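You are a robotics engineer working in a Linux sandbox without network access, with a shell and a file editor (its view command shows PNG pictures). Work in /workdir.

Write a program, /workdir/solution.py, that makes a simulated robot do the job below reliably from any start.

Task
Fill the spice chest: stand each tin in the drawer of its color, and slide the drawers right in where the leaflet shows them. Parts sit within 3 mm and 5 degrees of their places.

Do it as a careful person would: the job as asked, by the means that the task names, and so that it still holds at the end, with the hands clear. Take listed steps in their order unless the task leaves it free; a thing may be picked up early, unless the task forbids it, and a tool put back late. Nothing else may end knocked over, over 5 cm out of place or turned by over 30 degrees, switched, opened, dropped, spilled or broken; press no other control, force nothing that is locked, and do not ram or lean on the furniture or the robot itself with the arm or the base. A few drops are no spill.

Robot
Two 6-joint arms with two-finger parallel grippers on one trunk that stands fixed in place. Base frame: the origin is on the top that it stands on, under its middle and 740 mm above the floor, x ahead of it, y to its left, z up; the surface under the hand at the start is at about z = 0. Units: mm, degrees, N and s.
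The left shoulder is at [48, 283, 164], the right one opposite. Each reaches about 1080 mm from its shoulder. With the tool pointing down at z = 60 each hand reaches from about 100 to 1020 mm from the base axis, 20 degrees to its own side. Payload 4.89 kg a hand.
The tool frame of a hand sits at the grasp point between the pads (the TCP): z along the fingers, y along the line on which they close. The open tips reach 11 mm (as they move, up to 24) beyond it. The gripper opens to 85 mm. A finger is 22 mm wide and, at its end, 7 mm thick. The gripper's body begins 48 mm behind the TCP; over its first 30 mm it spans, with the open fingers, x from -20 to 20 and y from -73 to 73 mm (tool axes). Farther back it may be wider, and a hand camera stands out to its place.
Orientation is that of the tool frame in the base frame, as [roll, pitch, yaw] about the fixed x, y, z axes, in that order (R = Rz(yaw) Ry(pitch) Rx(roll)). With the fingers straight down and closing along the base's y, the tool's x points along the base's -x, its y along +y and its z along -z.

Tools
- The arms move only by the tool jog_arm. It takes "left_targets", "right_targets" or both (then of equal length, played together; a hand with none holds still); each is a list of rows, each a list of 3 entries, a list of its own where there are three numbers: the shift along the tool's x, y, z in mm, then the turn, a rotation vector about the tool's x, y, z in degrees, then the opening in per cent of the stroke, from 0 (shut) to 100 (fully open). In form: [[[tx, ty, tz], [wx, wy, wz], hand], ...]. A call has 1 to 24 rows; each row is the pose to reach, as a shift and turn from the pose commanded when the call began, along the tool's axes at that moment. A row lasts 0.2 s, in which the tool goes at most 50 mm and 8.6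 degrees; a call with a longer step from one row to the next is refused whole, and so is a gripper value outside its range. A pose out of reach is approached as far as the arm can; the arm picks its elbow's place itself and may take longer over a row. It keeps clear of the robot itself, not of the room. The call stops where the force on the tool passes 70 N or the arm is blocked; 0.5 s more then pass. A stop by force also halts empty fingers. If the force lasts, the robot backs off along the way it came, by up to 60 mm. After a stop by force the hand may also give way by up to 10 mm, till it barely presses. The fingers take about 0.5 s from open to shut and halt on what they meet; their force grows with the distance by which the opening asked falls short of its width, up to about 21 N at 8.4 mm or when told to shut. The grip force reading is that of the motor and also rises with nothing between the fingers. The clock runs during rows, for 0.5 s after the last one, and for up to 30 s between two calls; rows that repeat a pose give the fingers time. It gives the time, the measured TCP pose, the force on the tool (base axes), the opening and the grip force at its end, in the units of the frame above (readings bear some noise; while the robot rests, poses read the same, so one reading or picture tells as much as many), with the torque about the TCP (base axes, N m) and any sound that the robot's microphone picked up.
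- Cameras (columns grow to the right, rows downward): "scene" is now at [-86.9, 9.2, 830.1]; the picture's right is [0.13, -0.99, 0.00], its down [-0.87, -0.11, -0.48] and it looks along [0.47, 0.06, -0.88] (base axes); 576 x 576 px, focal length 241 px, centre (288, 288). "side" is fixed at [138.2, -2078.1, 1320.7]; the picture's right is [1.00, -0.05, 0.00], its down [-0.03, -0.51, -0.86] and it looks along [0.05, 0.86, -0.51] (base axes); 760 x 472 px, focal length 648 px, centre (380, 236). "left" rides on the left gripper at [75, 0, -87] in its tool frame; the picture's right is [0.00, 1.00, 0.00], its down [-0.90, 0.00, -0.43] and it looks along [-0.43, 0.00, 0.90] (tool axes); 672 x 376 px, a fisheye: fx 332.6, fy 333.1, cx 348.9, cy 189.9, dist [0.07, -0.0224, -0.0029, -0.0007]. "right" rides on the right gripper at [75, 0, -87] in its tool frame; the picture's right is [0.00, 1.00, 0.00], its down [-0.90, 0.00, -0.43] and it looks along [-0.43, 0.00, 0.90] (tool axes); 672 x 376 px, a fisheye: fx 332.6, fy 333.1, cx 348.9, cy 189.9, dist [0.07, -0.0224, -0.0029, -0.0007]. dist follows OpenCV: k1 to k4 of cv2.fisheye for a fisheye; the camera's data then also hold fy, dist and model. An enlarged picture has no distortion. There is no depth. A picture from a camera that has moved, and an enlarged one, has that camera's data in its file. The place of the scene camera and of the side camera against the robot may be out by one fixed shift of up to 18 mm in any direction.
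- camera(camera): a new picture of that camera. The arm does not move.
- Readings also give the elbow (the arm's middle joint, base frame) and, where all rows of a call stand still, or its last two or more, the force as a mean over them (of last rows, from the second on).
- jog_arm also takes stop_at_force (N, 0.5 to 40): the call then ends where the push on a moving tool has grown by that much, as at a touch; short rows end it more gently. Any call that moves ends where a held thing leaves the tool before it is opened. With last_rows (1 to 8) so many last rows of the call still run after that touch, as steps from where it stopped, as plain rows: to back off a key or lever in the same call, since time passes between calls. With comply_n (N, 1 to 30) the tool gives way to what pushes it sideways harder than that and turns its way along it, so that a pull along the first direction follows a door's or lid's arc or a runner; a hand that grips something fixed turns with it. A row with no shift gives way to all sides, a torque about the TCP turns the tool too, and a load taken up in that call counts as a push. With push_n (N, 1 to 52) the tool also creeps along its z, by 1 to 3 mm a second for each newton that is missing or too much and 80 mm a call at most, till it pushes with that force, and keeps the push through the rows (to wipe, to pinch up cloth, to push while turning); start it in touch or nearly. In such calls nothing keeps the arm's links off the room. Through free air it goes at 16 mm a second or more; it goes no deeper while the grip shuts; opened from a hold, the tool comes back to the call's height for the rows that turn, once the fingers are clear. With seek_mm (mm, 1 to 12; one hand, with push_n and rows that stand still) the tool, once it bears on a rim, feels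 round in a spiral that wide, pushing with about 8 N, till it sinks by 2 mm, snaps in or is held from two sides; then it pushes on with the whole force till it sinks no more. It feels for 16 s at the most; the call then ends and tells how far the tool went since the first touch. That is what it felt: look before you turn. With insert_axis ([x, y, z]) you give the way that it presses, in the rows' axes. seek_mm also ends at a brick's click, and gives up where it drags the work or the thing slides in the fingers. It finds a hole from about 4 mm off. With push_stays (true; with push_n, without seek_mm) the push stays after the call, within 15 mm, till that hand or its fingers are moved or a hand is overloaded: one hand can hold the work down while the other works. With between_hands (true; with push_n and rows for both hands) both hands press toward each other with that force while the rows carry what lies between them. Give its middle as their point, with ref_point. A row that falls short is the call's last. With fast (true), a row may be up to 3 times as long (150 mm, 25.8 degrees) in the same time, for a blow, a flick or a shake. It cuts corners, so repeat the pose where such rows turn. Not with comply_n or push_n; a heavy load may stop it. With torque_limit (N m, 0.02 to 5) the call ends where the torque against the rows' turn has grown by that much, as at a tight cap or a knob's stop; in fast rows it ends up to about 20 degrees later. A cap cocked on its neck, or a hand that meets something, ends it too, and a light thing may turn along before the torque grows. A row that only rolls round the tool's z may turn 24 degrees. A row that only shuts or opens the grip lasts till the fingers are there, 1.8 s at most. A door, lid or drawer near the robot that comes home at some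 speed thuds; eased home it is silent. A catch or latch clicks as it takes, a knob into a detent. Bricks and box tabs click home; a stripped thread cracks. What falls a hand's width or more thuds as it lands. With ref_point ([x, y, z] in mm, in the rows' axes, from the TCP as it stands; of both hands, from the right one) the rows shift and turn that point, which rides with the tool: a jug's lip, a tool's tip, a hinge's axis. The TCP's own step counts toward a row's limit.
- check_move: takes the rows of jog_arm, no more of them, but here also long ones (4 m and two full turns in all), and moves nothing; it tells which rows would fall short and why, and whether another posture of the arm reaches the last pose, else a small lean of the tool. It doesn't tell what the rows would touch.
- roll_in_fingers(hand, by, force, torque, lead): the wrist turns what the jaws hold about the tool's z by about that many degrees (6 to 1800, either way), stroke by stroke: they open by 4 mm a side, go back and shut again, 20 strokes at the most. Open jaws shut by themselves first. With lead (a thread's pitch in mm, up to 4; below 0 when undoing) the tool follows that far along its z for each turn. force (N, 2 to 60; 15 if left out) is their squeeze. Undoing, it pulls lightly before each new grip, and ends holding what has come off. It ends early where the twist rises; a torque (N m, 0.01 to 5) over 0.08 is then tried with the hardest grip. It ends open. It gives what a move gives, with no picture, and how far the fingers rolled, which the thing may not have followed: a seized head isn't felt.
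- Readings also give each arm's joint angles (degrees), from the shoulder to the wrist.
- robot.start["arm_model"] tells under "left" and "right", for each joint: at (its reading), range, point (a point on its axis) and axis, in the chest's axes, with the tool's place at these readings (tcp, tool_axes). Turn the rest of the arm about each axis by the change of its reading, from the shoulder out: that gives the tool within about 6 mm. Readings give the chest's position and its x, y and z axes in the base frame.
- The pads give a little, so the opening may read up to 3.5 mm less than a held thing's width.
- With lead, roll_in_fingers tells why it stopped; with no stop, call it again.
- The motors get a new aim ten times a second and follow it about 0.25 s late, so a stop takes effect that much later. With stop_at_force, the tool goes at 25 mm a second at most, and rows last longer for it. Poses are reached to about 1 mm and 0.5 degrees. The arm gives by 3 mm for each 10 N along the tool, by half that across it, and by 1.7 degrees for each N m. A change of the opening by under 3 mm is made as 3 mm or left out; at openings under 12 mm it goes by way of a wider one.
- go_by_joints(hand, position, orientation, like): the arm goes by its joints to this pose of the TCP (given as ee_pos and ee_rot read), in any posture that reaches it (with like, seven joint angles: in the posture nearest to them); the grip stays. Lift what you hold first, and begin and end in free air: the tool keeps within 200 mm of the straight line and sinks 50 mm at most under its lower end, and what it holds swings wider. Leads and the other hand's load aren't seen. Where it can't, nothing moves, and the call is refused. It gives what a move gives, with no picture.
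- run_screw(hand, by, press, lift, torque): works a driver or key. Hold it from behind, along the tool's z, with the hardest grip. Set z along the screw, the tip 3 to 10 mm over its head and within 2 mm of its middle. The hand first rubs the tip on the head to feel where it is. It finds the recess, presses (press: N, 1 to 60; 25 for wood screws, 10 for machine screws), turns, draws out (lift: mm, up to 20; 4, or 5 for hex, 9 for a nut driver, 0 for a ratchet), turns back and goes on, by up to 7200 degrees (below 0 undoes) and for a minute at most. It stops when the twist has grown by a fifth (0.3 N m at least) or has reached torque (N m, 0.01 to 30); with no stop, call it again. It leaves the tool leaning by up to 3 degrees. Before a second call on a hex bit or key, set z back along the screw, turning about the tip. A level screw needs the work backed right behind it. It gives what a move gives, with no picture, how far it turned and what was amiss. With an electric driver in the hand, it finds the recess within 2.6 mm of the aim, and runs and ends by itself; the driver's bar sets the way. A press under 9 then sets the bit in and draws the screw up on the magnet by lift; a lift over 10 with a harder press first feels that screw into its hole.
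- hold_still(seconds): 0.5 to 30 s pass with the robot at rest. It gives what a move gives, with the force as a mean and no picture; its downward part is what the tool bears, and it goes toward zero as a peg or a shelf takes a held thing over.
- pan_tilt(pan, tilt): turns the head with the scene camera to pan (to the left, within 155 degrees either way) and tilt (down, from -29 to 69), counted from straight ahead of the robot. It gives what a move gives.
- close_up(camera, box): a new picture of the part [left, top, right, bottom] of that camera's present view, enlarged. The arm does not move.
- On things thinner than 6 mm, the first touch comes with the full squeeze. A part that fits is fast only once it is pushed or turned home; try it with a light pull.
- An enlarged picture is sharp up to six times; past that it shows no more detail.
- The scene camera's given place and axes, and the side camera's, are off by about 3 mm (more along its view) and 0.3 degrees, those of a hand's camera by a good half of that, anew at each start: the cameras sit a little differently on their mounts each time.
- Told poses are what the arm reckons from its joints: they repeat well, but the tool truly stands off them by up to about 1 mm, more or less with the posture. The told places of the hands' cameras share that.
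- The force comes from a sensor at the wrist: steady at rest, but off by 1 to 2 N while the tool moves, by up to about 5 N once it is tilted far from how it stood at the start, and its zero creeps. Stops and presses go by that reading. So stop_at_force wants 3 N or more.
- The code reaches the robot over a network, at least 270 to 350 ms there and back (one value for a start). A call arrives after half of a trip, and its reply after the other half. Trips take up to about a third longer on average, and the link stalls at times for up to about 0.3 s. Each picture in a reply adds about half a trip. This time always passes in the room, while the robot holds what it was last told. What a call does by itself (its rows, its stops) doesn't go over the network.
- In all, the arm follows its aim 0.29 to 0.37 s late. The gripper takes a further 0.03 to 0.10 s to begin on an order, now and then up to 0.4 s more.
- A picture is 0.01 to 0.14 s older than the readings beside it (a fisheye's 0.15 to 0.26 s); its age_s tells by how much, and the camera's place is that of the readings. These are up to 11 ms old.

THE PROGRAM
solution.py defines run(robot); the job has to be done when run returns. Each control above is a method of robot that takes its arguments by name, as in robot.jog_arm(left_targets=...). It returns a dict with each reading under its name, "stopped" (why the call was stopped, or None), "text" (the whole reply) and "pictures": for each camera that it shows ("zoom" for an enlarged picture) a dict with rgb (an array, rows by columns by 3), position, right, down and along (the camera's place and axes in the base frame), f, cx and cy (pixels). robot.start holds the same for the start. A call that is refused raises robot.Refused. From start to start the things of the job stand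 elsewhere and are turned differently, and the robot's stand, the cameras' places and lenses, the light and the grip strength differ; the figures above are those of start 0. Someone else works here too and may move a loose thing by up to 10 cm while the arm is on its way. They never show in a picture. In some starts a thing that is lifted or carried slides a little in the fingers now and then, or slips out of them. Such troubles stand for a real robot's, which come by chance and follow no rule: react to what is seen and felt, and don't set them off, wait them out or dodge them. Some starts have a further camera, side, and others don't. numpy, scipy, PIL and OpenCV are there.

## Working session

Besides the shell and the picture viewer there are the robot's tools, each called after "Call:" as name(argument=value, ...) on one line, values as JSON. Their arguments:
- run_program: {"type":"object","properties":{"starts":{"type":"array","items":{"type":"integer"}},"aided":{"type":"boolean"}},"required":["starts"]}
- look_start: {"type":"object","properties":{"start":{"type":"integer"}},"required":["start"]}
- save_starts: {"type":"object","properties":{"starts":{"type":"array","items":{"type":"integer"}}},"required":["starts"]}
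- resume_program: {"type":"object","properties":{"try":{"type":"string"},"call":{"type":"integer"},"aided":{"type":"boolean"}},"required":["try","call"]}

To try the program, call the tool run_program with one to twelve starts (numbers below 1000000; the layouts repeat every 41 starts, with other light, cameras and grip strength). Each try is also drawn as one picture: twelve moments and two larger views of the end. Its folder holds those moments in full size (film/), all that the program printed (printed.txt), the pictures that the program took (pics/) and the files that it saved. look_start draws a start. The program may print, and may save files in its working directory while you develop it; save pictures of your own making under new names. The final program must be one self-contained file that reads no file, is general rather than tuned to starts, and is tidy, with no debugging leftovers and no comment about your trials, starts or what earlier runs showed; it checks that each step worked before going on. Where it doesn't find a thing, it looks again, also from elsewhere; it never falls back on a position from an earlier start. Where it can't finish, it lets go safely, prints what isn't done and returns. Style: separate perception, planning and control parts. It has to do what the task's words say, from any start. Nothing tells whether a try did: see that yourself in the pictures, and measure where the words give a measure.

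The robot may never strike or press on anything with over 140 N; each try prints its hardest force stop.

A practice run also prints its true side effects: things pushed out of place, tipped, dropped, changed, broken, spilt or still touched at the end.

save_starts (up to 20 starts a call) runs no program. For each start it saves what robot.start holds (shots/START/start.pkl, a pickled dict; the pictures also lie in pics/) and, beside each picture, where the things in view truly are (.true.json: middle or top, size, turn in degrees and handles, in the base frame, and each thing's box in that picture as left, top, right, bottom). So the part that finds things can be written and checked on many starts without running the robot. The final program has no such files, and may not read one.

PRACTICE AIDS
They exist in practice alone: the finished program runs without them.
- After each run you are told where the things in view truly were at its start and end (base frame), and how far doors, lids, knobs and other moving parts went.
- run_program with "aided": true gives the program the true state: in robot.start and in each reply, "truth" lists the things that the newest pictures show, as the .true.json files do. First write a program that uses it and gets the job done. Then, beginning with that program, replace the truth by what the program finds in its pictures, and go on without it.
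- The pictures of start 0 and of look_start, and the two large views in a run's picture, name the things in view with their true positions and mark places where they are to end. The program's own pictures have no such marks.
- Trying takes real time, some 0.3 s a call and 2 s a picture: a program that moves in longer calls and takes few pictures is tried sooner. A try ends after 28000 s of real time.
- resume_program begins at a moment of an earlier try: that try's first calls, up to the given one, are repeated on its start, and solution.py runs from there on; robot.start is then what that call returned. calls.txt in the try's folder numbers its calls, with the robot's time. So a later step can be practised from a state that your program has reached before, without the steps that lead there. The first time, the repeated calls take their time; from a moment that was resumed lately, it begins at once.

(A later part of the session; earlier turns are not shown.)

Call:
run_program(starts=[6050,6057,6058,6059,6060,6061,6062,6063,6064,6065,6066,6067])

```text
start 6050: the program ran to its end; ended at 746 s after 346 calls; force stops 0; side effects: none; picture: runs/033_start6050/film.png
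truly, at the start (base frame, mm): red spice drawer middle [158.0, -8.0, 36.0], turned -153.0 degrees; cinnamon tin middle [370.0, 486.0, 36.0], turned 158.0 degrees; yellow spice drawer middle [237.0, 381.0, 43.0], turned -91.0 degrees; ginger tin middle [332.0, -118.0, 36.0], turned 131.0 degrees; blue spice drawer middle [196.0, -150.0, 43.0], turned -180.0 degrees; cloves tin middle [376.0, 377.0, 36.0], turned 17.0 degrees; green spice drawer middle [143.0, 105.0, 34.0], turned -52.0 degrees; nutmeg tin middle [269.0, 478.0, 36.0], turned 174.0 degrees; cream spice drawer middle [259.0, 263.0, 43.0], turned 80.0 degrees; allspice tin middle [389.0, -30.0, 36.0], turned -90.0 degrees; spice chest middle [409.0, 150.0, 107.0], turned -90.0 degrees; birch pastry board middle [349.0, 150.0, 7.0], turned -90.0 degrees; spice chest leaflet middle [644.0, -149.0, 133.0], turned -88.0 degrees
truly, at the end (base frame, mm): red spice drawer middle [390.0, 213.0, 71.0], turned -90.0 degrees; cinnamon tin middle [400.0, 212.0, 68.0], turned 90.0 degrees; yellow spice drawer middle [390.0, 149.0, 71.0], turned -90.0 degrees; ginger tin middle [400.0, 149.0, 68.0], turned 90.0 degrees; blue spice drawer middle [391.0, 87.0, 71.0], turned -90.0 degrees; cloves tin middle [400.0, 87.0, 68.0], turned 89.0 degrees; green spice drawer middle [430.0, 181.0, 134.0], turned -90.0 degrees; nutmeg tin middle [440.0, 180.0, 131.0], turned 90.0 degrees; cream spice drawer middle [431.0, 118.0, 134.0], turned -90.0 degrees; allspice tin middle [440.0, 118.0, 131.0], turned -90.0 degrees; spice chest middle [409.0, 150.0, 107.0], turned -90.0 degrees; birch pastry board middle [349.0, 150.0, 7.0], turned -90.0 degrees
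Blue tin: the blue tin slipped out of the fingers.
All five drawers are filled and in.

start 6057: the program ran to its end; ended at 799 s after 348 calls; force stops 0; side effects: none; picture: runs/033_start6057/film.png
truly, at the start (base frame, mm): red spice drawer middle [170.0, -89.0, 39.0], turned 50.0 degrees; cinnamon tin middle [368.0, 381.0, 36.0], turned 117.0 degrees; yellow spice drawer middle [246.0, 290.0, 43.0], turned -90.0 degrees; ginger tin middle [374.0, -138.0, 36.0], turned 143.0 degrees; blue spice drawer middle [264.0, -249.0, 43.0], turned -15.0 degrees; cloves tin middle [397.0, 295.0, 36.0], turned -150.0 degrees; green spice drawer middle [235.0, 39.0, 43.0], turned -99.0 degrees; nutmeg tin middle [244.0, 433.0, 36.0], turned 57.0 degrees; cream spice drawer middle [162.0, 197.0, 38.0], turned 104.0 degrees; allspice tin middle [407.0, -55.0, 36.0], turned 175.0 degrees; spice chest middle [409.0, 100.0, 107.0], turned -90.0 degrees; spice chest leaflet middle [653.0, -156.0, 133.0], turned -90.0 degrees; birch pastry board middle [349.0, 100.0, 7.0], turned -90.0 degrees
truly, at the end (base frame, mm): red spice drawer middle [391.0, 163.0, 71.0], turned -90.0 degrees; cinnamon tin middle [399.0, 163.0, 68.0], turned 89.0 degrees; yellow spice drawer middle [391.0, 99.0, 71.0], turned -90.0 degrees; ginger tin middle [400.0, 99.0, 68.0], turned 90.0 degrees; blue spice drawer middle [391.0, 35.0, 71.0], turned -90.0 degrees; cloves tin middle [401.0, 35.0, 68.0], turned -89.0 degrees; green spice drawer middle [431.0, 131.0, 134.0], turned -90.0 degrees; nutmeg tin middle [440.0, 131.0, 131.0], turned 90.0 degrees; cream spice drawer middle [431.0, 68.0, 134.0], turned -90.0 degrees; allspice tin middle [441.0, 67.0, 131.0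], turned -91.0 degrees; spice chest middle [409.0, 100.0, 107.0], turned -90.0 degrees; birch pastry board middle [349.0, 100.0, 7.0], turned -90.0 degrees
truly, parts that move: red gift box left inner wall turns from 90 (shut) to 0 (open) degrees: 0 at the start, 0 to 0 on the way, 0 at the end
Red tin: the red tin slipped out of the fingers.
All five drawers are filled and in.

start 6058: the program ran to its end; ended at 828 s after 382 calls; force stops 0; side effects: none; picture: runs/033_start6058/film.png
truly, at the start (base frame, mm): red spice drawer middle [125.0, -159.0, 40.0], turned 142.0 degrees; cinnamon tin middle [280.0, 305.0, 36.0], turned -148.0 degrees; yellow spice drawer middle [122.0, 182.0, 38.0], turned -105.0 degrees; ginger tin middle [343.0, -275.0, 36.0], turned 59.0 degrees; blue spice drawer middle [202.0, -321.0, 43.0], turned 135.0 degrees; cloves tin middle [336.0, 221.0, 36.0], turned 66.0 degrees; green spice drawer middle [123.0, -44.0, 39.0], turned 80.0 degrees; nutmeg tin middle [124.0, 299.0, 32.0], turned 95.0 degrees; cream spice drawer middle [196.0, 90.0, 43.0], turned -90.0 degrees; allspice tin middle [339.0, -180.0, 36.0], turned -90.0 degrees; spice chest leaflet middle [580.0, -364.0, 133.0], turned -90.0 degrees; spice chest middle [359.0, 0.0, 107.0], turned -90.0 degrees
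truly, at the end (base frame, mm): red spice drawer middle [341.0, 63.0, 71.0], turned -90.0 degrees; cinnamon tin middle [350.0, 63.0, 68.0], turned -90.0 degrees; yellow spice drawer middle [341.0, -1.0, 71.0], turned -90.0 degrees; ginger tin middle [349.0, -2.0, 68.0], turned 90.0 degrees; blue spice drawer middle [341.0, -64.0, 71.0], turned -90.0 degrees; cloves tin middle [352.0, -63.0, 68.0], turned -90.0 degrees; green spice drawer middle [381.0, 31.0, 134.0], turned -90.0 degrees; nutmeg tin middle [390.0, 31.0, 131.0], turned -90.0 degrees; cream spice drawer middle [381.0, -32.0, 134.0], turned -90.0 degrees; allspice tin middle [391.0, -32.0, 131.0], turned -91.0 degrees; spice chest middle [359.0, 0.0, 107.0], turned -90.0 degrees; birch pastry board middle [299.0, 0.0, 7.0], turned -90.0 degrees
All five drawers are filled and in.

start 6059: the program ran to its end; ended at 706 s after 335 calls; force stops 0; side effects: none; picture: runs/033_start6059/film.png
truly, at the start (base frame, mm): red spice drawer middle [266.0, -83.0, 43.0], turned -90.0 degrees; cinnamon tin middle [293.0, 380.0, 36.0], turned 153.0 degrees; yellow spice drawer middle [242.0, 291.0, 43.0], turned 93.0 degrees; ginger tin middle [407.0, -157.0, 36.0], turned -177.0 degrees; blue spice drawer middle [262.0, -259.0, 43.0], turned 80.0 degrees; cloves tin middle [340.0, 292.0, 36.0], turned -115.0 degrees; green spice drawer middle [168.0, 24.0, 37.0], turned 173.0 degrees; nutmeg tin middle [206.0, 388.0, 36.0], turned 156.0 degrees; cream spice drawer middle [176.0, 141.0, 40.0], turned -31.0 degrees; allspice tin middle [389.0, -80.0, 36.0], turned -90.0 degrees; spice chest middle [409.0, 100.0, 107.0], turned -90.0 degrees; spice chest leaflet middle [627.0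, -201.0, 133.0], turned -88.0 degrees; birch pastry board middle [349.0, 100.0, 7.0], turned -90.0 degrees
truly, at the end (base frame, mm): red spice drawer middle [391.0, 162.0, 71.0], turned -90.0 degrees; cinnamon tin middle [400.0, 162.0, 68.0], turned 90.0 degrees; yellow spice drawer middle [391.0, 99.0, 71.0], turned -90.0 degrees; ginger tin middle [402.0, 100.0, 68.0], turned 90.0 degrees; blue spice drawer middle [391.0, 36.0, 71.0], turned -90.0 degrees; cloves tin middle [401.0, 35.0, 68.0], turned -90.0 degrees; green spice drawer middle [431.0, 131.0, 134.0], turned -90.0 degrees; nutmeg tin middle [441.0, 130.0, 131.0], turned -90.0 degrees; cream spice drawer middle [431.0, 67.0, 134.0], turned -90.0 degrees; allspice tin middle [441.0, 67.0, 131.0], turned 90.0 degrees; spice chest middle [409.0, 100.0, 107.0], turned -90.0 degrees; birch pastry board middle [349.0, 100.0, 7.0], turned -90.0 degrees
truly, parts that move: red gift box left inner wall turns from 90 (shut) to 0 (open) degrees: 0 at the start, 0 to 0 on the way, 0 at the end
All five drawers are filled and in.

start 6060: the program ran to its end; ended at 952 s after 419 calls; force stops 0; side effects: none; picture: runs/033_start6060/film.png
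truly, at the start (base frame, mm): red spice drawer middle [191.0, -136.0, 43.0], turned 106.0 degrees; cinnamon tin middle [288.0, 378.0, 36.0], turned -49.0 degrees; yellow spice drawer middle [92.0, 288.0, 29.0], turned -139.0 degrees; ginger tin middle [361.0, -153.0, 36.0], turned 122.0 degrees; blue spice drawer middle [141.0, -269.0, 43.0], turned 161.0 degrees; cloves tin middle [232.0, 270.0, 36.0], turned 84.0 degrees; green spice drawer middle [175.0, 6.0, 43.0], turned 103.0 degrees; nutmeg tin middle [195.0, 353.0, 36.0], turned 97.0 degrees; cream spice drawer middle [163.0, 141.0, 43.0], turned -42.0 degrees; allspice tin middle [347.0, -60.0, 36.0], turned 176.0 degrees; spice chest leaflet middle [600.0, -113.0, 133.0], turned -91.0 degrees; spice chest middle [359.0, 100.0, 107.0], turned -90.0 degrees
truly, at the end (base frame, mm): red spice drawer middle [341.0, 163.0, 71.0], turned -90.0 degrees; cinnamon tin middle [351.0, 162.0, 68.0], turned 90.0 degrees; yellow spice drawer middle [341.0, 99.0, 71.0], turned -90.0 degrees; ginger tin middle [351.0, 99.0, 68.0], turned 90.0 degrees; blue spice drawer middle [341.0, 36.0, 71.0], turned -90.0 degrees; cloves tin middle [350.0, 35.0, 68.0], turned 90.0 degrees; green spice drawer middle [381.0, 131.0, 134.0], turned -90.0 degrees; nutmeg tin middle [390.0, 132.0, 131.0], turned 89.0 degrees; cream spice drawer middle [381.0, 67.0, 134.0], turned -90.0 degrees; allspice tin middle [390.0, 68.0, 131.0], turned 90.0 degrees; spice chest middle [359.0, 100.0, 107.0], turned -90.0 degrees; birch pastry board middle [299.0, 100.0, 7.0], turned -90.0 degrees
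truly, parts that move: red gift box left inner wall turns from 90 (shut) to 0 (open) degrees: 0 at the start, 0 to 0 on the way, 0 at the end; red gift box left wall top turns from 90 (shut) to 0 (open) degrees: 0 at the start, 0 to 0 on the way, 0 at the end
Red tin: the fingers did not close on the red tin as they should.
Cream tin: the cream tin slipped out of the fingers.
All five drawers are filled and in.

start 6061: the program ran to its end; ended at 828 s after 370 calls; force stops 0; side effects: none; picture: runs/033_start6061/film.png
truly, at the start (base frame, mm): red spice drawer middle [173.0, -77.0, 38.0], turned -87.0 degrees; cinnamon tin middle [366.0, 391.0, 36.0], turned -1.0 degrees; yellow spice drawer middle [209.0, 357.0, 43.0], turned -163.0 degrees; ginger tin middle [337.0, -123.0, 36.0], turned 156.0 degrees; blue spice drawer middle [209.0, -181.0, 43.0], turned -111.0 degrees; cloves tin middle [416.0, 314.0, 36.0], turned -171.0 degrees; green spice drawer middle [144.0, 115.0, 29.0], turned 53.0 degrees; nutmeg tin middle [253.0, 459.0, 36.0], turned 22.0 degrees; cream spice drawer middle [148.0, 243.0, 29.0], turned 51.0 degrees; allspice tin middle [389.0, -30.0, 36.0], turned -90.0 degrees; spice chest leaflet middle [635.0, -171.0, 133.0], turned -92.0 degrees; spice chest middle [409.0, 150.0, 107.0], turned -90.0 degrees; birch pastry board middle [349.0, 150.0, 7.0], turned -90.0 degrees
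truly, at the end (base frame, mm): red spice drawer middle [391.0, 213.0, 71.0], turned -90.0 degrees; cinnamon tin middle [400.0, 212.0, 68.0], turned -90.0 degrees; yellow spice drawer middle [391.0, 149.0, 71.0], turned -90.0 degrees; ginger tin middle [401.0, 150.0, 68.0], turned 90.0 degrees; blue spice drawer middle [391.0, 86.0, 71.0], turned -90.0 degrees; cloves tin middle [399.0, 86.0, 68.0], turned -91.0 degrees; green spice drawer middle [431.0, 181.0, 134.0], turned -90.0 degrees; nutmeg tin middle [441.0, 182.0, 131.0], turned -90.0 degrees; cream spice drawer middle [431.0, 117.0, 134.0], turned -90.0 degrees; allspice tin middle [439.0, 117.0, 131.0], turned -90.0 degrees; spice chest middle [409.0, 150.0, 107.0], turned -90.0 degrees; birch pastry board middle [349.0, 150.0, 7.0], turned -90.0 degrees
Parking: the arm was stopped on its way: the arm fell short.
All five drawers are filled and in.

start 6062: the program ran to its end; ended at 918 s after 450 calls; force stops 0; side effects: none; picture: runs/033_start6062/film.png
truly, at the start (base frame, mm): red spice drawer middle [277.0, -199.0, 43.0], turned -146.0 degrees; cinnamon tin middle [329.0, 325.0, 36.0], turned -6.0 degrees; yellow spice drawer middle [266.0, 197.0, 43.0], turned 73.0 degrees; ginger tin middle [369.0, -210.0, 36.0], turned -90.0 degrees; blue spice drawer middle [198.0, -295.0, 43.0], turned -90.0 degrees; cloves tin middle [413.0, 209.0, 36.0], turned -25.0 degrees; green spice drawer middle [255.0, -30.0, 43.0], turned 171.0 degrees; nutmeg tin middle [150.0, 324.0, 19.0], turned -18.0 degrees; cream spice drawer middle [152.0, 141.0, 34.0], turned 10.0 degrees; allspice tin middle [389.0, -130.0, 36.0], turned -90.0 degrees; spice chest leaflet middle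 [638.0, -234.0, 133.0], turned -87.0 degrees; spice chest middle [409.0, 50.0, 107.0], turned -90.0 degrees; birch pastry board middle [349.0, 50.0, 7.0], turned -90.0 degrees
truly, at the end (base frame, mm): red spice drawer middle [391.0, 113.0, 71.0], turned -90.0 degrees; cinnamon tin middle [401.0, 113.0, 68.0], turned 91.0 degrees; yellow spice drawer middle [391.0, 49.0, 71.0], turned -90.0 degrees; ginger tin middle [400.0, 48.0, 68.0], turned -90.0 degrees; blue spice drawer middle [391.0, -15.0, 71.0], turned -90.0 degrees; cloves tin middle [400.0, -15.0, 68.0], turned -90.0 degrees; green spice drawer middle [431.0, 81.0, 134.0], turned -90.0 degrees; nutmeg tin middle [440.0, 80.0, 131.0], turned -90.0 degrees; cream spice drawer middle [431.0, 17.0, 134.0], turned -90.0 degrees; allspice tin middle [439.0, 16.0, 131.0], turned -88.0 degrees; spice chest middle [409.0, 50.0, 107.0], turned -90.0 degrees; birch pastry board middle [349.0, 50.0, 7.0], turned -90.0 degrees
truly, parts that move: red gift box left inner wall turns from 90 (shut) to 0 (open) degrees: 0 at the start, 0 to 0 on the way, 0 at the end
Red drawer: the red drawer slipped out of the fingers.
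Blue tin: the blue tin slipped out of the fingers.
Cream tin: the cream tin slipped out of the fingers.
All five drawers are filled and in.

start 6063: the program ran to its end; ended at 763 s after 360 calls; force stops 0; side effects: none; picture: runs/033_start6063/film.png
truly, at the start (base frame, mm): red spice drawer middle [196.0, -90.0, 43.0], turned -90.0 degrees; cinnamon tin middle [296.0, 415.0, 36.0], turned -8.0 degrees; yellow spice drawer middle [101.0, 284.0, 29.0], turned 160.0 degrees; ginger tin middle [336.0, -139.0, 36.0], turned 87.0 degrees; blue spice drawer middle [223.0, -218.0, 43.0], turned -8.0 degrees; cloves tin middle [297.0, 274.0, 36.0], turned 123.0 degrees; green spice drawer middle [177.0, 9.0, 43.0], turned 38.0 degrees; nutmeg tin middle [220.0, 373.0, 36.0], turned -59.0 degrees; cream spice drawer middle [103.0, 152.0, 35.0], turned 162.0 degrees; allspice tin middle [339.0, -80.0, 36.0], turned -90.0 degrees; spice chest middle [359.0, 100.0, 107.0], turned -90.0 degrees; spice chest leaflet middle [594.0, -199.0, 133.0], turned -88.0 degrees; birch pastry board middle [299.0, 100.0, 7.0], turned -90.0 degrees
truly, at the end (base frame, mm): red spice drawer middle [341.0, 162.0, 71.0], turned -90.0 degrees; cinnamon tin middle [350.0, 162.0, 68.0], turned -90.0 degrees; yellow spice drawer middle [341.0, 99.0, 71.0], turned -90.0 degrees; ginger tin middle [352.0, 99.0, 68.0], turned 90.0 degrees; blue spice drawer middle [341.0, 35.0, 71.0], turned -90.0 degrees; cloves tin middle [349.0, 35.0, 68.0], turned 90.0 degrees; green spice drawer middle [381.0, 131.0, 134.0], turned -90.0 degrees; nutmeg tin middle [391.0, 129.0, 131.0], turned -90.0 degrees; cream spice drawer middle [381.0, 68.0, 134.0], turned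 -90.0 degrees; allspice tin middle [389.0, 68.0, 131.0], turned -90.0 degrees; spice chest middle [359.0, 100.0, 107.0], turned -90.0 degrees; birch pastry board middle [299.0, 100.0, 7.0], turned -90.0 degrees
All five drawers are filled and in.

start 6064: the program ran to its end; ended at 681 s after 327 calls; force stops 0; side effects: none; picture: runs/033_start6064/film.png
truly, at the start (base frame, mm): red spice drawer middle [263.0, -141.0, 43.0], turned -134.0 degrees; cinnamon tin middle [367.0, 374.0, 36.0], turned -88.0 degrees; yellow spice drawer middle [153.0, 297.0, 29.0], turned 6.0 degrees; ginger tin middle [369.0, -160.0, 36.0], turned -90.0 degrees; blue spice drawer middle [250.0, -296.0, 39.0], turned -50.0 degrees; cloves tin middle [341.0, 263.0, 36.0], turned 108.0 degrees; green spice drawer middle [221.0, 1.0, 43.0], turned 129.0 degrees; nutmeg tin middle [259.0, 380.0, 36.0], turned -90.0 degrees; cream spice drawer middle [224.0, 161.0, 43.0], turned 40.0 degrees; allspice tin middle [389.0, -80.0, 36.0], turned -90.0 degrees; spice chest leaflet middle [633.0, -155.0, 133.0], turned -91.0 degrees; spice chest middle [409.0, 100.0, 107.0], turned -90.0 degrees; birch pastry board middle [349.0, 100.0, 7.0], turned -90.0 degrees
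truly, at the end (base frame, mm): red spice drawer middle [391.0, 163.0, 71.0], turned -90.0 degrees; cinnamon tin middle [399.0, 163.0, 68.0], turned -90.0 degrees; yellow spice drawer middle [391.0, 100.0, 71.0], turned -90.0 degrees; ginger tin middle [400.0, 100.0, 68.0], turned -91.0 degrees; blue spice drawer middle [391.0, 36.0, 71.0], turned -90.0 degrees; cloves tin middle [400.0, 36.0, 68.0], turned 89.0 degrees; green spice drawer middle [431.0, 131.0, 134.0], turned -90.0 degrees; nutmeg tin middle [440.0, 131.0, 131.0], turned -90.0 degrees; cream spice drawer middle [431.0, 67.0, 134.0], turned -90.0 degrees; allspice tin middle [440.0, 67.0, 131.0], turned -90.0 degrees; spice chest middle [409.0, 100.0, 107.0], turned -90.0 degrees; birch pastry board middle [349.0, 100.0, 7.0], turned -90.0 degrees
truly, parts that move: red gift box left inner wall turns from 90 (shut) to 0 (open) degrees: 0 at the start, 0 to 0 on the way, 0 at the end
All five drawers are filled and in.

start 6065: the program ran to its end; ended at 788 s after 361 calls; force stops 0; side effects: none; picture: runs/033_start6065/film.png
truly, at the start (base frame, mm): red spice drawer middle [171.0, -25.0, 38.0], turned 6.0 degrees; cinnamon tin middle [365.0, 444.0, 36.0], turned -58.0 degrees; yellow spice drawer middle [223.0, 342.0, 43.0], turned -93.0 degrees; ginger tin middle [283.0, -117.0, 36.0], turned 72.0 degrees; blue spice drawer middle [173.0, -164.0, 39.0], turned -137.0 degrees; cloves tin middle [379.0, 330.0, 36.0], turned -90.0 degrees; green spice drawer middle [235.0, 108.0, 43.0], turned 46.0 degrees; nutmeg tin middle [226.0, 457.0, 36.0], turned 128.0 degrees; cream spice drawer middle [246.0, 240.0, 43.0], turned -90.0 degrees; allspice tin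 middle [401.0, -84.0, 36.0], turned 3.0 degrees; spice chest leaflet middle [648.0, -150.0, 133.0], turned -90.0 degrees; spice chest middle [409.0, 150.0, 107.0], turned -90.0 degrees; birch pastry board middle [349.0, 150.0, 7.0], turned -90.0 degrees
truly, at the end (base frame, mm): red spice drawer middle [391.0, 213.0, 71.0], turned -90.0 degrees; cinnamon tin middle [400.0, 213.0, 68.0], turned -90.0 degrees; yellow spice drawer middle [391.0, 150.0, 71.0], turned -90.0 degrees; blue spice drawer middle [391.0, 86.0, 71.0], turned -90.0 degrees; cloves tin middle [401.0, 86.0, 68.0], turned -89.0 degrees; green spice drawer middle [431.0, 182.0, 134.0], turned -90.0 degrees; nutmeg tin middle [440.0, 182.0, 131.0], turned 89.0 degrees; cream spice drawer middle [431.0, 118.0, 134.0], turned -90.0 degrees; allspice tin middle [440.0, 118.0, 131.0], turned 90.0 degrees; spice chest middle [409.0, 150.0, 107.0], turned -90.0 degrees; birch pastry board middle [349.0, 150.0, 7.0], turned -90.0 degrees
All five drawers are filled and in.

start 6066: the program ran to its end; ended at 743 s after 325 calls; force stops 0; side effects: none; picture: runs/033_start6066/film.png
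truly, at the start (base frame, mm): red spice drawer middle [148.0, -86.0, 29.0], turned 24.0 degrees; cinnamon tin middle [349.0, 360.0, 36.0], turned -90.0 degrees; yellow spice drawer middle [232.0, 310.0, 43.0], turned 67.0 degrees; ginger tin middle [341.0, -151.0, 36.0], turned 159.0 degrees; blue spice drawer middle [200.0, -257.0, 43.0], turned -76.0 degrees; cloves tin middle [408.0, 258.0, 36.0], turned 165.0 degrees; green spice drawer middle [237.0, 44.0, 43.0], turned -178.0 degrees; nutmeg tin middle [240.0, 405.0, 36.0], turned 149.0 degrees; cream spice drawer middle [210.0, 179.0, 43.0], turned 14.0 degrees; allspice tin middle [389.0, -80.0, 36.0], turned -90.0 degrees; spice chest middle [409.0, 100.0, 107.0], turned -90.0 degrees; spice chest leaflet middle [632.0, -215.0, 133.0], turned -88.0 degrees; birch pastry board middle [349.0, 100.0, 7.0], turned -90.0 degrees
truly, at the end (base frame, mm): red spice drawer middle [391.0, 163.0, 71.0], turned -90.0 degrees; cinnamon tin middle [401.0, 163.0, 68.0], turned -90.0 degrees; yellow spice drawer middle [391.0, 99.0, 71.0], turned -90.0 degrees; ginger tin middle [400.0, 99.0, 68.0], turned 91.0 degrees; blue spice drawer middle [391.0, 36.0, 71.0], turned -90.0 degrees; cloves tin middle [400.0, 37.0, 68.0], turned 89.0 degrees; green spice drawer middle [431.0, 132.0, 134.0], turned -90.0 degrees; nutmeg tin middle [439.0, 131.0, 131.0], turned 89.0 degrees; cream spice drawer middle [431.0, 67.0, 134.0], turned -90.0 degrees; allspice tin middle [441.0, 67.0, 131.0], turned 90.0 degrees; spice chest middle [409.0, 100.0, 107.0], turned -90.0 degrees; birch pastry board middle [349.0, 100.0, 7.0], turned -90.0 degrees
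truly, parts that move: red gift box left inner wall turns from 90 (shut) to 0 (open) degrees: 0 at the start, 0 to 0 on the way, 0 at the end
All five drawers are filled and in.

start 6067: the program ran to its end; ended at 819 s after 366 calls; force stops 0; side effects: none; picture: runs/033_start6067/film.png
truly, at the start (base frame, mm): red spice drawer middle [168.0, -186.0, 43.0], turned -119.0 degrees; cinnamon tin middle [256.0, 312.0, 36.0], turned -23.0 degrees; yellow spice drawer middle [114.0, 193.0, 38.0], turned 93.0 degrees; ginger tin middle [309.0, -239.0, 36.0], turned -2.0 degrees; blue spice drawer middle [155.0, -303.0, 43.0], turned -78.0 degrees; cloves tin middle [318.0, 154.0, 36.0], turned -84.0 degrees; green spice drawer middle [200.0, -34.0, 43.0], turned 51.0 degrees; nutmeg tin middle [125.0, 264.0, 32.0], turned 38.0 degrees; cream spice drawer middle [216.0, 119.0, 43.0], turned 6.0 degrees; allspice tin middle [335.0, -161.0, 36.0], turned 94.0 degrees; spice chest leaflet middle [591.0, -259.0, 133.0], turned -88.0 degrees; spice chest middle [359.0, 0.0, 107.0], turned -90.0 degrees; birch pastry board middle [299.0, 0.0, 7.0], turned -90.0 degrees
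truly, at the end (base frame, mm): red spice drawer middle [341.0, 63.0, 71.0], turned -90.0 degrees; cinnamon tin middle [349.0, 63.0, 68.0], turned -91.0 degrees; yellow spice drawer middle [341.0, -1.0, 71.0], turned -90.0 degrees; ginger tin middle [350.0, -1.0, 68.0], turned 90.0 degrees; blue spice drawer middle [341.0, -64.0, 71.0], turned -90.0 degrees; cloves tin middle [350.0, -64.0, 68.0], turned -90.0 degrees; green spice drawer middle [381.0, 31.0, 134.0], turned -90.0 degrees; nutmeg tin middle [392.0, 32.0, 131.0], turned 89.0 degrees; cream spice drawer middle [381.0, -33.0, 134.0], turned -90.0 degrees; allspice tin middle [390.0, -33.0, 131.0], turned 90.0 degrees; spice chest middle [359.0, 0.0, 107.0], turned -90.0 degrees; birch pastry board middle [299.0, 0.0, 7.0], turned -90.0 degrees
Red tin: the red tin slipped out of the fingers.
All five drawers are filled and in.
```

```bash
cd /workdir; cat dev/hook.py; cat dev/sheet.py; head -c 700 shots/0/pics/000_right.true.json; echo; ls runs/033_start6065/pics | grep -c png; head -12 runs/033_start6061/calls.txt
```

```text
# ---- dev hook ----
import pickle as _pk, time as _tm, traceback as _tb
_L = open("log.txt", "w", buffering=1); _U = []; _st = {"n": 0, "truth": {}, "job": None, "calls": 0}
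_NAMES = {"cinnamon tin": "red tin", "ginger tin": "yellow tin", "cloves tin": "blue tin", "nutmeg tin": "green tin",
          "allspice tin": "cream tin", "spice chest": "chest"}
def _log(*a): print(f"[{_st['calls']}|{_st['job'].driver.reading.get('time_s', 0):.0f}]", *a, file=_L)
def _r(v, k=1): return np.round(np.asarray(v, float), k).tolist()
_print = print
def print(*a, **k):
    _print(*a, **k)
    if not k: _log("PRINT", *a)
def _wrap(cls, name):
    def deco(f):
        old = getattr(cls, name); setattr(cls, name, lambda self, *a, **k: f(old, self, *a, **k))
    return deco
@_wrap(Job, "__init__")
def _(old, self, robot): old(self, robot); _st["job"] = self
@_wrap(Driver, "close_up")
def _(old, self, hand, box):
    r = self.robot.close_up(camera=hand, box=[int(v) for v in box]); _st["calls"] += 1
    t = r.get("truth") or []
    if isinstance(t, dict): t = t.get("things", [])
    for x in t: _st["truth"][_NAMES.get(x["name"], x["name"].replace(" spice", ""))] = x
    return r["pictures"]["zoom"]
@_wrap(Driver, "_jog")
def _(old, self, hand, poses, **g):
    s = old(self, hand, poses, **g); _st["calls"] += 1
    p = self.pose(hand); e = (p - poses[-1])[:3, 3]
    t = self.reading.get("text", "")
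    for ln in t.splitlines():
        if "sound" in ln.lower() or "microphone" in ln.lower() or "heard" in ln.lower(): _log("SOUND", ln[:150])
    _log("   jog", hand[0], len(poses), _r(p[:3, 3]), "err", _r(e), round(float(apart(p, poses[-1])[1]), 1), "op", self.reading[hand + "_gripper_width"],
         "F", _r(self.force(hand)), g or "", ("STOP " + str(s)[:90]) if s else "")
    return s
@_wrap(View, "__init__")
def _(old, self, picture, camera, balls):
    old(self, picture, camera, balls)
    self.rec = dict(k=_st["n"], pic={k: v for k, v in picture.items() if k != "rgb"}, balls=balls.astype(np.float32)); _st["n"] += 1
def _state(sc): return {t.name: (t.pose, t.lost) for t in sc.things}
@_wrap(Scene, "update")
def _(old, self, views, focus=()):
    before, t0, c = _state(self), _tm.process_time(), views[0].camera
    rec = dict(views=[v.rec for v in views], cam=(c.mount, c.offset, c.board_tone), before=before, held=self.held and self.held.name,
               origin=self.room_origin, focus=[f.name for f in focus if f], truth=dict(_st["truth"]), call=_st["calls"])
    _st["q"] = {}
    old(self, views, focus)
    rec["after"] = _state(self); _U.append(rec); _pk.dump(_U, open("updates.pkl", "wb"))
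    _log(f"LOOK #{len(_U) - 1} {_tm.process_time() - t0:.1f}s held={rec['held']}")
    for t in self.things[1:]:
        b = before[t.name]; x = _st["truth"].get(t.name); s = ""
        if t.pose is not None and x:
            dy = (heading(t.pose) - x["yaw"] - 90 + 90) % 180 - 90
            s = f"err {_r(t.middle - x['centre'])} yaw {dy:.1f} tilt {tilt(t.pose):.1f}/{x['tilt']}"
        moved = t.pose is not None and b[0] is not None and not close(t.pose, b[0], 0.01, 0.01)
        if t in focus or t.lost != b[1] or t.lost or (moved and not close(t.pose, b[0], 3, 3)):
            d = f"d {_r(t.middle - apply(b[0], t.shape.middle))} {apart(t.pose, b[0])[1]:.1f}" if moved else ""
            _log("     ", t.name, "LOST" if t.lost else "", f"q{_st['q'].get(t.name, -1):.2f}", "" if t.pose is None else _r(t.middle, 0), d, s)
    _st["truth"] = {}
@_wrap(Scene, "_follow")
def _(old, self, part, *a, **k):
    q = old(self, part, *a, **k); _st["q"][part.name] = q; return q
@_wrap(Job, "make")
def _(old, self, m):
    if isinstance(m, Push): _log("MOVE push", m.thing.name, m.hand)
    else: _log("MOVE", m.thing.name, m.hand, "->", m.anchor.name if m.anchor else _r(m.goal[:3, 3], 0), f"w{m.grasp.width} c{m.grasp.cost} lean {lean(m.target @ m.grasp.tool):.0f}")
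    return old(self, m)
import glob,cv2,numpy as np,sys
run,a,b=sys.argv[1],int(sys.argv[2]),int(sys.argv[3])
fs=sorted(glob.glob(f'/workdir/runs/{run}/pics/*_zoom.png'))
fs=[f for f in fs if a<=int(f.split('/')[-1][:3])<=b]
ims=[]
for f in fs:
    im=cv2.resize(cv2.imread(f),(330,330),interpolation=cv2.INTER_AREA); cv2.putText(im,f.split('/')[-1][:3],(5,20),0,0.7,(0,255,255),2); ims.append(im)
while len(ims)%5: ims.append(np.zeros_like(ims[0]))
cv2.imwrite('/tmp/o.png',np.vstack([np.hstack(ims[i:i+5]) for i in range(0,len(ims),5)]))
{"time_s": 0.0, "things": [{"name": "red spice drawer", "centre": [283.0, -184.0, 43.0], "size": [57.0, 89.0, 57.0], "yaw": -65.0, "tilt": 0, "foot_top_z": [14.0, 71.0], "box": [270, 0, 341, 75]}, {"name": "cinnamon tin", "centre": [327.0, 325.0, 36.0], "size": [38.0, 54.0, 44.0], "yaw": 95.0, "tilt": 0, "foot_top_z": [14.0, 58.0], "box": [609, 71, 653, 116]}, {"name": "yellow spice drawer", "centre": [142.0, 270.0, 29.0], "size": [57.0, 89.0, 57.0], "yaw": 131.0, "tilt": 0, "foot_top_z": [0.0, 57.0], "box": [573, -69, 656, 16]}, {"name": "ginger tin", "centre": [414.0, -224.0, 36.0], "size": [38.0, 54.0, 44.0], "yaw": 178.0, "tilt": 0, "foot_top_z": [14.0, 58.0], "box": [259, 117, 304, 154]
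82
1 2.6 s jog_arm
2 5.5 s jog_arm
3 7.3 s jog_arm
4 11.2 s jog_arm
5 16.1 s jog_arm
6 20.0 s jog_arm
7 23.5 s jog_arm
8 23.9 s close_up
9 26.3 s jog_arm
10 26.7 s close_up
11 29.2 s jog_arm
12 29.6 s close_up
```

```bash
cd /workdir; cat src/50_moves.py
```

```text
# ======================================================================================
# Planning: grasps and moves
# ======================================================================================

HOVER, FINGER_MARGIN = 70.0, 2.0
STEEPEST_LEAN = 52.0
# How far past an expected touch the hand aims.
OVERSHOOT = 4.0
PARKED = {hand: pointing_down(0, 190 * arm.side, 715, -70 * arm.side) for hand, arm in ARMS.items()}
OTHER = {"left": "right", "right": "left"}


@dataclass(eq=False)
class Grasp:
    """The tool's pose in the frame of the thing, the width between the pads, and a dislike."""

    tool: np.ndarray
    width: float
    cost: float = 0.0

    def as_taken(self, tool):
        """The grasp of a hand that shut at `tool`; the pads draw the thing square between them."""
        off = inverse(self.tool) @ tool
        kept = frame(turn(turn_vector(off[:3, :3]) * Y), off[:3, 3] * (1, 0, 1))
        return Grasp(self.tool @ kept, self.width)


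def ring_of_grasps(shape, closing, width, places):
    """Grasps that close along one axis and come from all round it.

    Each place is a point, how far the fingertips reach past it, and a cost.
    """
    grasps, balls = [], hand_balls(min(width + 7, FULL_OPENING))
    for angle, side, (point, depth, cost) in itertools.product(range(0, 360, 15), (1, -1), places):
        way = turn(angle * closing) @ least_turn(Y, closing) @ Z
        tool = frame(np.array([np.cross(side * closing, way), side * closing, way]).T,
                     np.add(point, (depth - tip_reach(width)) * way))
        if (shape.boxes.distance(apply(tool, balls[:, :3])) - balls[:, 3]).min() > 1.8:
            grasps.append(Grasp(tool, width, cost))
    return grasps


GRASPS = {
    TIN: ring_of_grasps(TIN, Y, TIN_WIDTH, [((0, 0, 22), 6, 0), ((0, 0, 22), -2, 1),
                                            ((9, 0, 22), -2, 9), ((-9, 0, 22), -2, 9)])
    + ring_of_grasps(TIN, X, TIN_LENGTH, [((0, 0, 22), 4, 5), ((0, 7, 22), 0, 14), ((0, -7, 22), 0, 14)])
    + ring_of_grasps(TIN, Z, TIN_HEIGHT, [((0, 0, 22), 4, 5)])
    + [grasp for side in (1, -1) for grasp in ring_of_grasps(
        TIN, unit(np.array([0, side * TIN_WIDTH, TIN_HEIGHT])), TIN_DIAGONAL, [((0, 0, 22), 10, 40)])],
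    DRAWER: ring_of_grasps(DRAWER, Y, TRAY_WIDTH, [((23, 0, 11), 8, 0), ((23, 0, 11), 3, 5),
                                                   ((35, 0, 11), 8, 8), ((35, 0, 11), 3, 12),
                                                   ((48, 0, 11), 8, 16)])
    + ring_of_grasps(DRAWER, Y, PLATE_SIZE, [((-3.4, 0, 30), 4, 14)])
    + ring_of_grasps(DRAWER, X, PLATE_THICKNESS, [((-3.4, 0, 42), 8, 12), ((-3.4, 0, 46), 8, 16)])
    + ring_of_grasps(DRAWER, X, TRAY_LENGTH + PLATE_THICKNESS, [((29.5, 0, 13), -10, 40)])}

# Ways to lie other than upright, for turning a thing over in two moves.
SIDE_RESTS = {TIN: (Y, -Y, X, -X), DRAWER: (Y, -Y, -X)}
# Ways to stand a tin that is held across its corners on an edge, from where it tips onto a face.
EDGE_RESTS = {TIN: [turn(angle * X) @ Z for angle in (28, -28, 118, -118)], DRAWER: []}

# In the frame of a bay: the lane in which its drawer is lowered and slid in.
LANE = Boxes.spanning([(-112, -8, -54, 54, -5, 150)])
# In the frame of the chest: where no part is put out of the way.
FORECOURT = Boxes.spanning([(-85, 0, -130, 130, 0, 100)])


def lean(tool):
    return np.degrees(np.arccos(np.clip(-tool[..., 2, 2], -1, 1)))


@dataclass
class Move:
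    """Carry a thing to a goal, which is a pose in the frame of the `anchor` if there is one."""

    thing: Thing
    hand: str
    grasp: Grasp
    goal: np.ndarray
    anchor: Thing = None

    @property
    def target(self):
        return self.goal if self.anchor is None else self.anchor.pose @ self.goal


@dataclass
class Push:
    """Push a drawer that lies in the mouth of its bay right in."""

    thing: Thing
    hand: str


@dataclass
class Way:
    """Tool poses from free air to the work, and the opening for coming or going empty."""

    poses: list
    opening: float


class Planner:
    """Chooses the next move. `hand` is the one that is out; `grip` is how it holds the scene's
    held thing; `assumed` gives things other poses than they have, or takes them away.

    `margin` is the least gap that the fingers keep. A move that is under way makes do with less.
    `mishaps` are the hands and tool poses with which something has gone wrong.
    """

    def __init__(self, scene, hand, grip=None, margin=FINGER_MARGIN, mishaps=(), assumed=()):
        self.scene, self.hand, self.grip, self.margin, self.mishaps = scene, hand, grip, margin, mishaps
        self.layout = {thing: thing.pose for thing in scene.things} | dict(assumed)
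        self.hands = [hand] if scene.held else [hand, OTHER[hand]]
        self._ways_to_take = {}

    def assuming(self, changes):
        return Planner(self.scene, self.hand, self.grip, self.margin, self.mishaps, self.layout | changes)

    def shunned(self, hand, tool):
        """What has gone wrong twice is not tried again."""
        return sum(hand == other and close(tool, pose, 8, 10) for other, pose in self.mishaps) > 1

    def room(self, hand, without=()):
        things = Boxes.joined(thing.shape.boxes.at(pose) for thing, pose in self.layout.items()
                              if pose is not None and thing not in without)
        return FreeRoom(ARMS[hand], things, surroundings(self.scene.room_origin),
                        parked_balls(OTHER[hand]), spare=self.margin)

    def load(self, group, tool, slack=0.0):
        """What a hand at `tool` carries, as balls in the tool frame."""
        points = np.concatenate([apply(inverse(tool) @ self.layout[thing], thing.shape.skin)
                                 for thing in group])
        return np.column_stack([points, np.full(len(points), -slack)])

    def group(self, thing):
        return [thing, *self.scene.riders(thing)]

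    # ----- can a hand get at it?

    def access(self, hand, group, grasp):
        """The way by which a hand lifts the group from where it lies, or sets it there."""
        tool = self.layout[group[0]] @ grasp.tool
        room = self.room(hand, without=group)
        if (lean(tool) > STEEPEST_LEAN or self.shunned(hand, tool)
                or room.clearance(tool, grasp.width) < self.margin - 1):
            return None
        opening = self._opening(hand, tool, grasp)
        if opening is None:
            return None
        load = self.load(group, tool, slack=2.5)
        for aside in (0, -25, 30, 60):
            first = (3 if aside else 6) * Z + aside * self.scene.chest.pose[:3, 0]
            poses = [shifted(tool, first + rise * Z) for rise in (HOVER, 45, 20, 0)]
            if room.clearance(poses, grasp.width, load) > self.margin - 1:
                return Way([poses[0], poses[-1], tool], opening)
        return None

    def _opening(self, hand, tool, grasp, extras=(18, 12, 7)):
        """The opening with which the empty hand best comes and goes along its fingers."""
        room, poses = self.room(hand), [slid(tool, -back * Z) for back in (0, 12, 25, 45, HOVER)]
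        best = (self.margin - 0.5, None)
        for extra in extras:
            opening = min(grasp.width + extra, FULL_OPENING)
            gap = room.clearance(poses, opening)
            if gap > best[0] + 0.5:
                best = (gap, opening)
            if gap > 2.9:
                break
        return best[1]

    def way_to_take(self, thing, hand, grasp):
        if (hand, grasp, thing) not in self._ways_to_take:
            self._ways_to_take[hand, grasp, thing] = self.access(hand, self.group(thing), grasp)
        return self._ways_to_take[hand, grasp, thing]

    def way_to_deliver(self, move):
        """Two poses to stop at and look, then those at which the thing touches down."""
        if move.anchor is self.scene.chest:
            return self._way_into_bay(move)
        there = self.assuming(self.scene.moving(move.thing, move.target))
        way = there.access(move.hand, self.group(move.thing), move.grasp)
        if way is None or not close(way.poses[1], way.poses[2], 10, 1):
            return None
        above, _, tool = way.poses
        if move.anchor is None:
            return Way([above, shifted(tool, 12 * Z), tool], way.opening)
        aside = slid(shifted(above, 15 * Z), -35 * X)
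        if there.room(move.hand).clearance(aside, move.grasp.width) < TRANSIT_MARGIN:
            aside = above
        return Way([aside, shifted(tool, (TRAY_HEIGHT + 6) * Z), tool], way.opening)

    def _way_into_bay(self, move):
        group, grasp = self.group(move.thing), move.grasp

        def tool_at(out, up):
            return slid(move.target, (-out, 0, up)) @ grasp.tool

        if lean(tool_at(0, 0)) > 25 or self.shunned(move.hand, tool_at(0, 0)):
            return None
        entry, room = TRAY_LENGTH + 7, self.room(move.hand, without=group)
        load = self.load(group, self.layout[move.thing] @ grasp.tool)
        if room.clearance([tool_at(entry, up) for up in (HOVER, 45, 20, 4)], grasp.width, load) < self.margin:
            return None
        gaps = {out: room.clearance([tool_at(back, 0) for back in (out, entry)], grasp.width)
                for out in range(30, 55, 2)}
        wanted = np.clip(max(gaps.values()), self.margin, FINGER_MARGIN)
        for out in [out for out, gap in gaps.items() if gap >= wanted]:
            there = self.assuming(self.scene.moving(move.thing, slid(move.target, -out * X)))
            opening = there._opening(move.hand, tool_at(out, 0), grasp, extras=(10, 7))
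            if opening is not None:
                return Way([tool_at(entry, up) for up in (HOVER, 6, 0)] + [tool_at(out, 0)], opening)
        return None

    def way_to_push(self, push):
        """Down before the knob with shut fingers, then along the bay."""
        colour = push.thing.colour
        bay, left = self.scene.bay(colour), self.scene.way_left(colour)
        if left is None:
            return None
        sideways = apply(inverse(bay) @ push.thing.pose, -KNOB_REACH * X)[1]
        at_knob = pointing_down(-KNOB_REACH - FINGER_WIDTH / 2, 0, KNOB_HEIGHT - 12 + tip_reach(0))
        before = bay @ shifted(at_knob, (-left - 6, sideways, 0))
        poses = [shifted(before, HOVER * Z), before, bay @ shifted(at_knob, OVERSHOOT * X)]
        room = self.room(push.hand, without=self.group(push.thing))
        samples = np.concatenate([leg.sampled(8, 4) for leg in Leg.chain(*poses)])
        free = room.clearance(samples, 0.0) > self.margin - 0.5 and not self.shunned(push.hand, poses[-1])
        return Way(poses, 0.0) if free else None

    # ----- single moves

    def _first_hand(self, *places):
        """The hand that is out, unless more has gone wrong for it near these places."""
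        def mishaps(hand):
            return sum(hand == other and np.linalg.norm(pose[:3, 3] - places, axis=1).min() < 70
                       for other, pose in self.mishaps)

        return min(self.hands, key=lambda hand: mishaps(hand) // 2)

    def _holds(self, thing, goal):
        """(cost, hand, grasp) for the grasps that lean little enough here and at the goal."""
        grasps = GRASPS[thing.shape]
        tools = np.array([grasp.tool for grasp in grasps])
        here, there = lean(self.layout[thing] @ tools), lean(goal @ tools)
        costs = 0.3 * (here + there) + [grasp.cost for grasp in grasps]
        first = self._first_hand(apply(self.layout[thing], thing.shape.middle), goal[:3, 3])
        holds = [(costs[i] + 15 * (hand != first), hand, grasps[i]) for hand in self.hands
                 for i in np.flatnonzero(np.maximum(here, there) < STEEPEST_LEAN)]
        return sorted(holds, key=lambda hold: hold[0])

    def carry(self, thing, goals, anchor=None, limit=np.inf, suits=lambda goal: True):
        """A move to the first of the goals that suits and can be reached at a cost within the limit."""
        held = thing is self.scene.held
        for goal in goals:
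            target = goal if anchor is None else anchor.pose @ goal
            holds = [(0.0, self.hand, self.grip)] if held else (
                hold for hold in self._holds(thing, target)
                if hold[0] < limit and self.way_to_take(thing, *hold[1:]))
            for count, (_, hand, grasp) in enumerate(itertools.islice(holds, 40 if anchor else 16)):
                if count == 0 and not suits(goal):
                    break
                move = Move(thing, hand, grasp, goal, anchor)
                way, tool = self.way_to_deliver(move), self.layout[thing] @ grasp.tool
                if way and self.room(hand, without=self.group(thing)).route(
                        tool if held else self.way_to_take(thing, hand, grasp).poses[0], way.poses[0],
                        grasp.width, self.load(self.group(thing), tool)):
                    return move
        return None

    def seat_tin(self, colour):
        tin, drawer = self.scene.tins[colour], self.scene.drawers[colour]
        seats = [TIN_AIM, TIN_AIM @ frame(turn(180 * Z))]
        seats.sort(key=lambda seat: apart(drawer.pose @ seat, tin.pose)[1])
        return self.carry(tin, seats, drawer, limit=14) or self.carry(tin, seats, drawer, limit=36)

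    def insert_drawer(self, colour):
        return self.carry(self.scene.drawers[colour], [frame(pos=BAYS[LEAFLET[colour]])],
                          self.scene.chest, limit=34)

    def push_drawer(self, colour):
        pushes = (Push(self.scene.drawers[colour], hand) for hand in self.hands)
        return next((push for push in pushes if self.way_to_push(push)), None)

    # ----- putting things where they are easier to work with

    def level_under(self, shape, pose):
        """The height of the board or of the top, if the thing's whole footprint is over one of them."""
        points = apply(inverse(self.scene.board.pose) @ pose, shape.corners)
        beyond = (np.abs(points[:, :2]) - BOARD.high[:2]).max(1)
        return BOARD_THICKNESS if beyond.max() < 6 else 0.0 if beyond.min() > 1 else None

    def _plain_grasps(self, shape):
        upright = [grasp for grasp in GRASPS[shape] if lean(grasp.tool) < 1]
        if shape is DRAWER:
            return [grasp for grasp in upright if grasp.cost == 0 and grasp.tool[0, 0] < 0]
        return [grasp for grasp in upright if grasp.cost == 1]

    def handy(self, thing, pose):
        """Whether the job can go on from this pose: the tin goes in and the drawer lifts out."""
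        tin, drawer = self.scene.tins[thing.colour], self.scene.drawers[thing.colour]
        seat = (pose if thing is drawer else drawer.pose) @ TIN_SEAT
        seated = self.assuming({thing: pose} | {tin: seat})
        seating = [hand for hand in ARMS if any(seated.access(hand, [tin], grasp)
                                                for grasp in self._plain_grasps(TIN))]
        if thing is tin:
            there = self.assuming({tin: pose})
            return any(all(there.access(hand, [tin], grasp) for grasp in self._plain_grasps(TIN))
                       for hand in seating or ARMS)
        return bool(seating) and any(seated.access(hand, [drawer, tin], grasp)
                                     for hand in ARMS for grasp in self._plain_grasps(DRAWER))

    def ready_for_tin(self, drawer):
        level = self.level_under(DRAWER, drawer.pose)
        return (tilt(drawer.pose) < 3 and level is not None and abs(drawer.pose[2, 3] - level) < 3
                and self.handy(drawer, drawer.pose))

    def spots(self, thing, ups, barred):
        """Free, flat places outside the `barred` boxes, the best first, with one of the thing's
        directions `ups` upward."""
        scene, shape, chest = self.scene, thing.shape, self.scene.chest.pose
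        others = [other.shape.boxes.at(pose) for other, pose in self.layout.items()
                  if pose is not None and other not in (scene.board, *self.group(thing))]
        others = Boxes.joined(others + [MAST_FOOT.grown(20), barred])
        places = apply(chest, lattice(np.arange(-220, 130, 20), np.arange(-340, 341, 20), [10]))
        gaps = others.distance(places)
        keep = (gaps > 35) & (places[:, 0] > 110)
        places, gaps = places[keep], gaps[keep]
        ideal = apply(chest, (-75, 0, 0))
        place_costs = (0.25 * np.linalg.norm(places - thing.middle, axis=1)
                       + 0.3 * np.linalg.norm(places - ideal, axis=1)
                       + 2 * np.maximum(shape.size + 35 - gaps, 0))
        rots = spun(ups, 30)
        turn_costs = np.array([0.15 * apart(frame(rot), thing.pose)[1]
                               + 0.3 * abs(heading(rot)) * (shape is DRAWER) for rot in rots])
        for index in np.argsort((place_costs[:, None] + turn_costs).ravel())[:4000]:
            place, rot = places[index // len(rots)], rots[index % len(rots)]
            pose = frame(rot, place - rot @ shape.middle)
            level = self.level_under(shape, pose)
            if level is not None:
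                pose = shifted(pose, (level - apply(pose, shape.corners)[:, 2].min()) * Z)
                skin = apply(pose, shape.skin)
                edge = np.abs(apply(inverse(scene.board.pose), skin)[:, :2]) - BOARD.high[:2]
                if others.distance(skin).min() > 14 and np.abs(edge.max(1)).min() > 5:
                    yield pose

    def put_aside(self, thing, *boxes):
        return self.restage(thing, Boxes.joined([FORECOURT.at(self.scene.chest.pose), *boxes]))

    def _spread_spots(self, thing, ups, barred, count):
        spread = []
        for pose in self.spots(thing, ups, barred):
            if not any(close(pose, other, 45, 10) for other in spread):
                spread.append(pose)
                if len(spread) == count:
                    break
        return spread

    def restage(self, thing, barred=NOTHING):
        """A move that leaves the thing upright and handy or, failing that, a step nearer to it."""
        upright = self._spread_spots(thing, [Z], barred, 70)
        by_key = {id(pose): pose for pose in upright}
        handy = functools.cache(lambda key: self.handy(thing, by_key[key]))
        for limit in (14, 30, np.inf):
            move = self.carry(thing, upright, limit=limit, suits=lambda pose: handy(id(pose)))
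            if move:
                return move
        move = self.carry(thing, upright)
        if move is None and (tilt(thing.pose) > 60 or thing is self.scene.held):
            move = self._turn_over(thing, barred)
        return move or self.carry(thing, self._spread_spots(thing, EDGE_RESTS[thing.shape], barred, 70))

    def _turn_over(self, thing, barred):
        """Lays a fallen thing so that it can be stood up next, or else so that it can be laid on a side."""
        def turnable(pose, ups):
            there = self.assuming({thing: pose})
            return any(there.access(hand, [thing], grasp) for up in ups
                       for _, hand, grasp in there._holds(thing, frame(least_turn(up, Z))))

        sides, as_it_lies = SIDE_RESTS[thing.shape], [thing.pose[2, :3]]
        lying = self._spread_spots(thing, sides, barred, 160)
        move = self.carry(thing, lying, suits=lambda pose: turnable(pose, [Z]))
        if move or thing is self.scene.held:
            return move or self.carry(thing, lying)
        return self.carry(thing, self._spread_spots(thing, as_it_lies, barred, 160),
                          suits=lambda pose: turnable(pose, sides))

    # ----- what to do next

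    def next_move(self, colour, play):
        """The next move toward having this colour's drawer filled and in, or None.

        A tin that stands more than `play` off the middle of its tray is stood there again.
        """
        scene, held = self.scene, self.scene.held
        tin, drawer = scene.tins[colour], scene.drawers[colour]
        lane = LANE.at(scene.bay(colour))
        in_lane = [part for part in self._loose_parts() if part not in (held, *self.group(drawer), tin)
                   and lane.distance(apply(part.pose, part.shape.skin)).min() < 0]
        if in_lane:
            subject, tries = in_lane[0], [lambda plan: plan.put_aside(in_lane[0])]
        elif scene.loaded(colour) and scene.way_left(colour) is not None:
            subject, tries = None, [lambda plan: plan.push_drawer(colour)]
        elif scene.loaded(colour):
            subject, tries = drawer, [lambda plan: plan.insert_drawer(colour),
                                      lambda plan: plan.restage(drawer)]
            if scene.off_centre(colour) > play and (held is drawer or not self.ready_for_tin(drawer)):
                tries.reverse()
            if scene.off_centre(colour) > play and held is None:
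                tries.insert(0, lambda plan: plan.seat_tin(colour))
        elif held is not drawer and self.ready_for_tin(drawer):
            subject, tries = tin, [lambda plan: plan.seat_tin(colour), lambda plan: plan.restage(tin)]
        else:
            subject, tries = drawer, [lambda plan: plan.restage(drawer)]
        if held not in (None, subject):
            return self.put_aside(held)
        return next(filter(None, (attempt(self) for attempt in tries)), None) or self._make_room(
            subject or drawer, tries)

    def _loose_parts(self):
        """The parts that may be moved: not those in the bays, and a filled drawer as one."""
        riders = self.scene.carried()
        return [part for part in self.scene.parts if part.pose is not None and part not in riders]

    def _make_room(self, subject, tries):
        """A move that takes away a neighbour which stands in the way of all the tries."""
        if self.scene.held:
            return None
        distance = {part: np.linalg.norm(part.middle - subject.middle) for part in self._loose_parts()
                    if part is not subject}
        near = sorted((part for part in distance if distance[part] < 150), key=distance.get)
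        in_the_way = [part for part in near[:3] if any(
            attempt(self.assuming(self.scene.moving(part, None))) for attempt in tries)]
        round_it = Boxes.spanning([(-110, 110) * 3]).at(frame(pos=subject.middle))
        return next(filter(None, (self.put_aside(part, round_it) for part in in_the_way or near)), None)


@functools.cache
def parked_balls(hand):
    return ARMS[hand].balls(PARKED[hand], FULL_OPENING)
```

Call:
save_starts(starts=[6061])

```text
shots/6061: start.pkl, pics/000_scene.true.json, pics/000_right.true.json, pics/000_left.true.json
```

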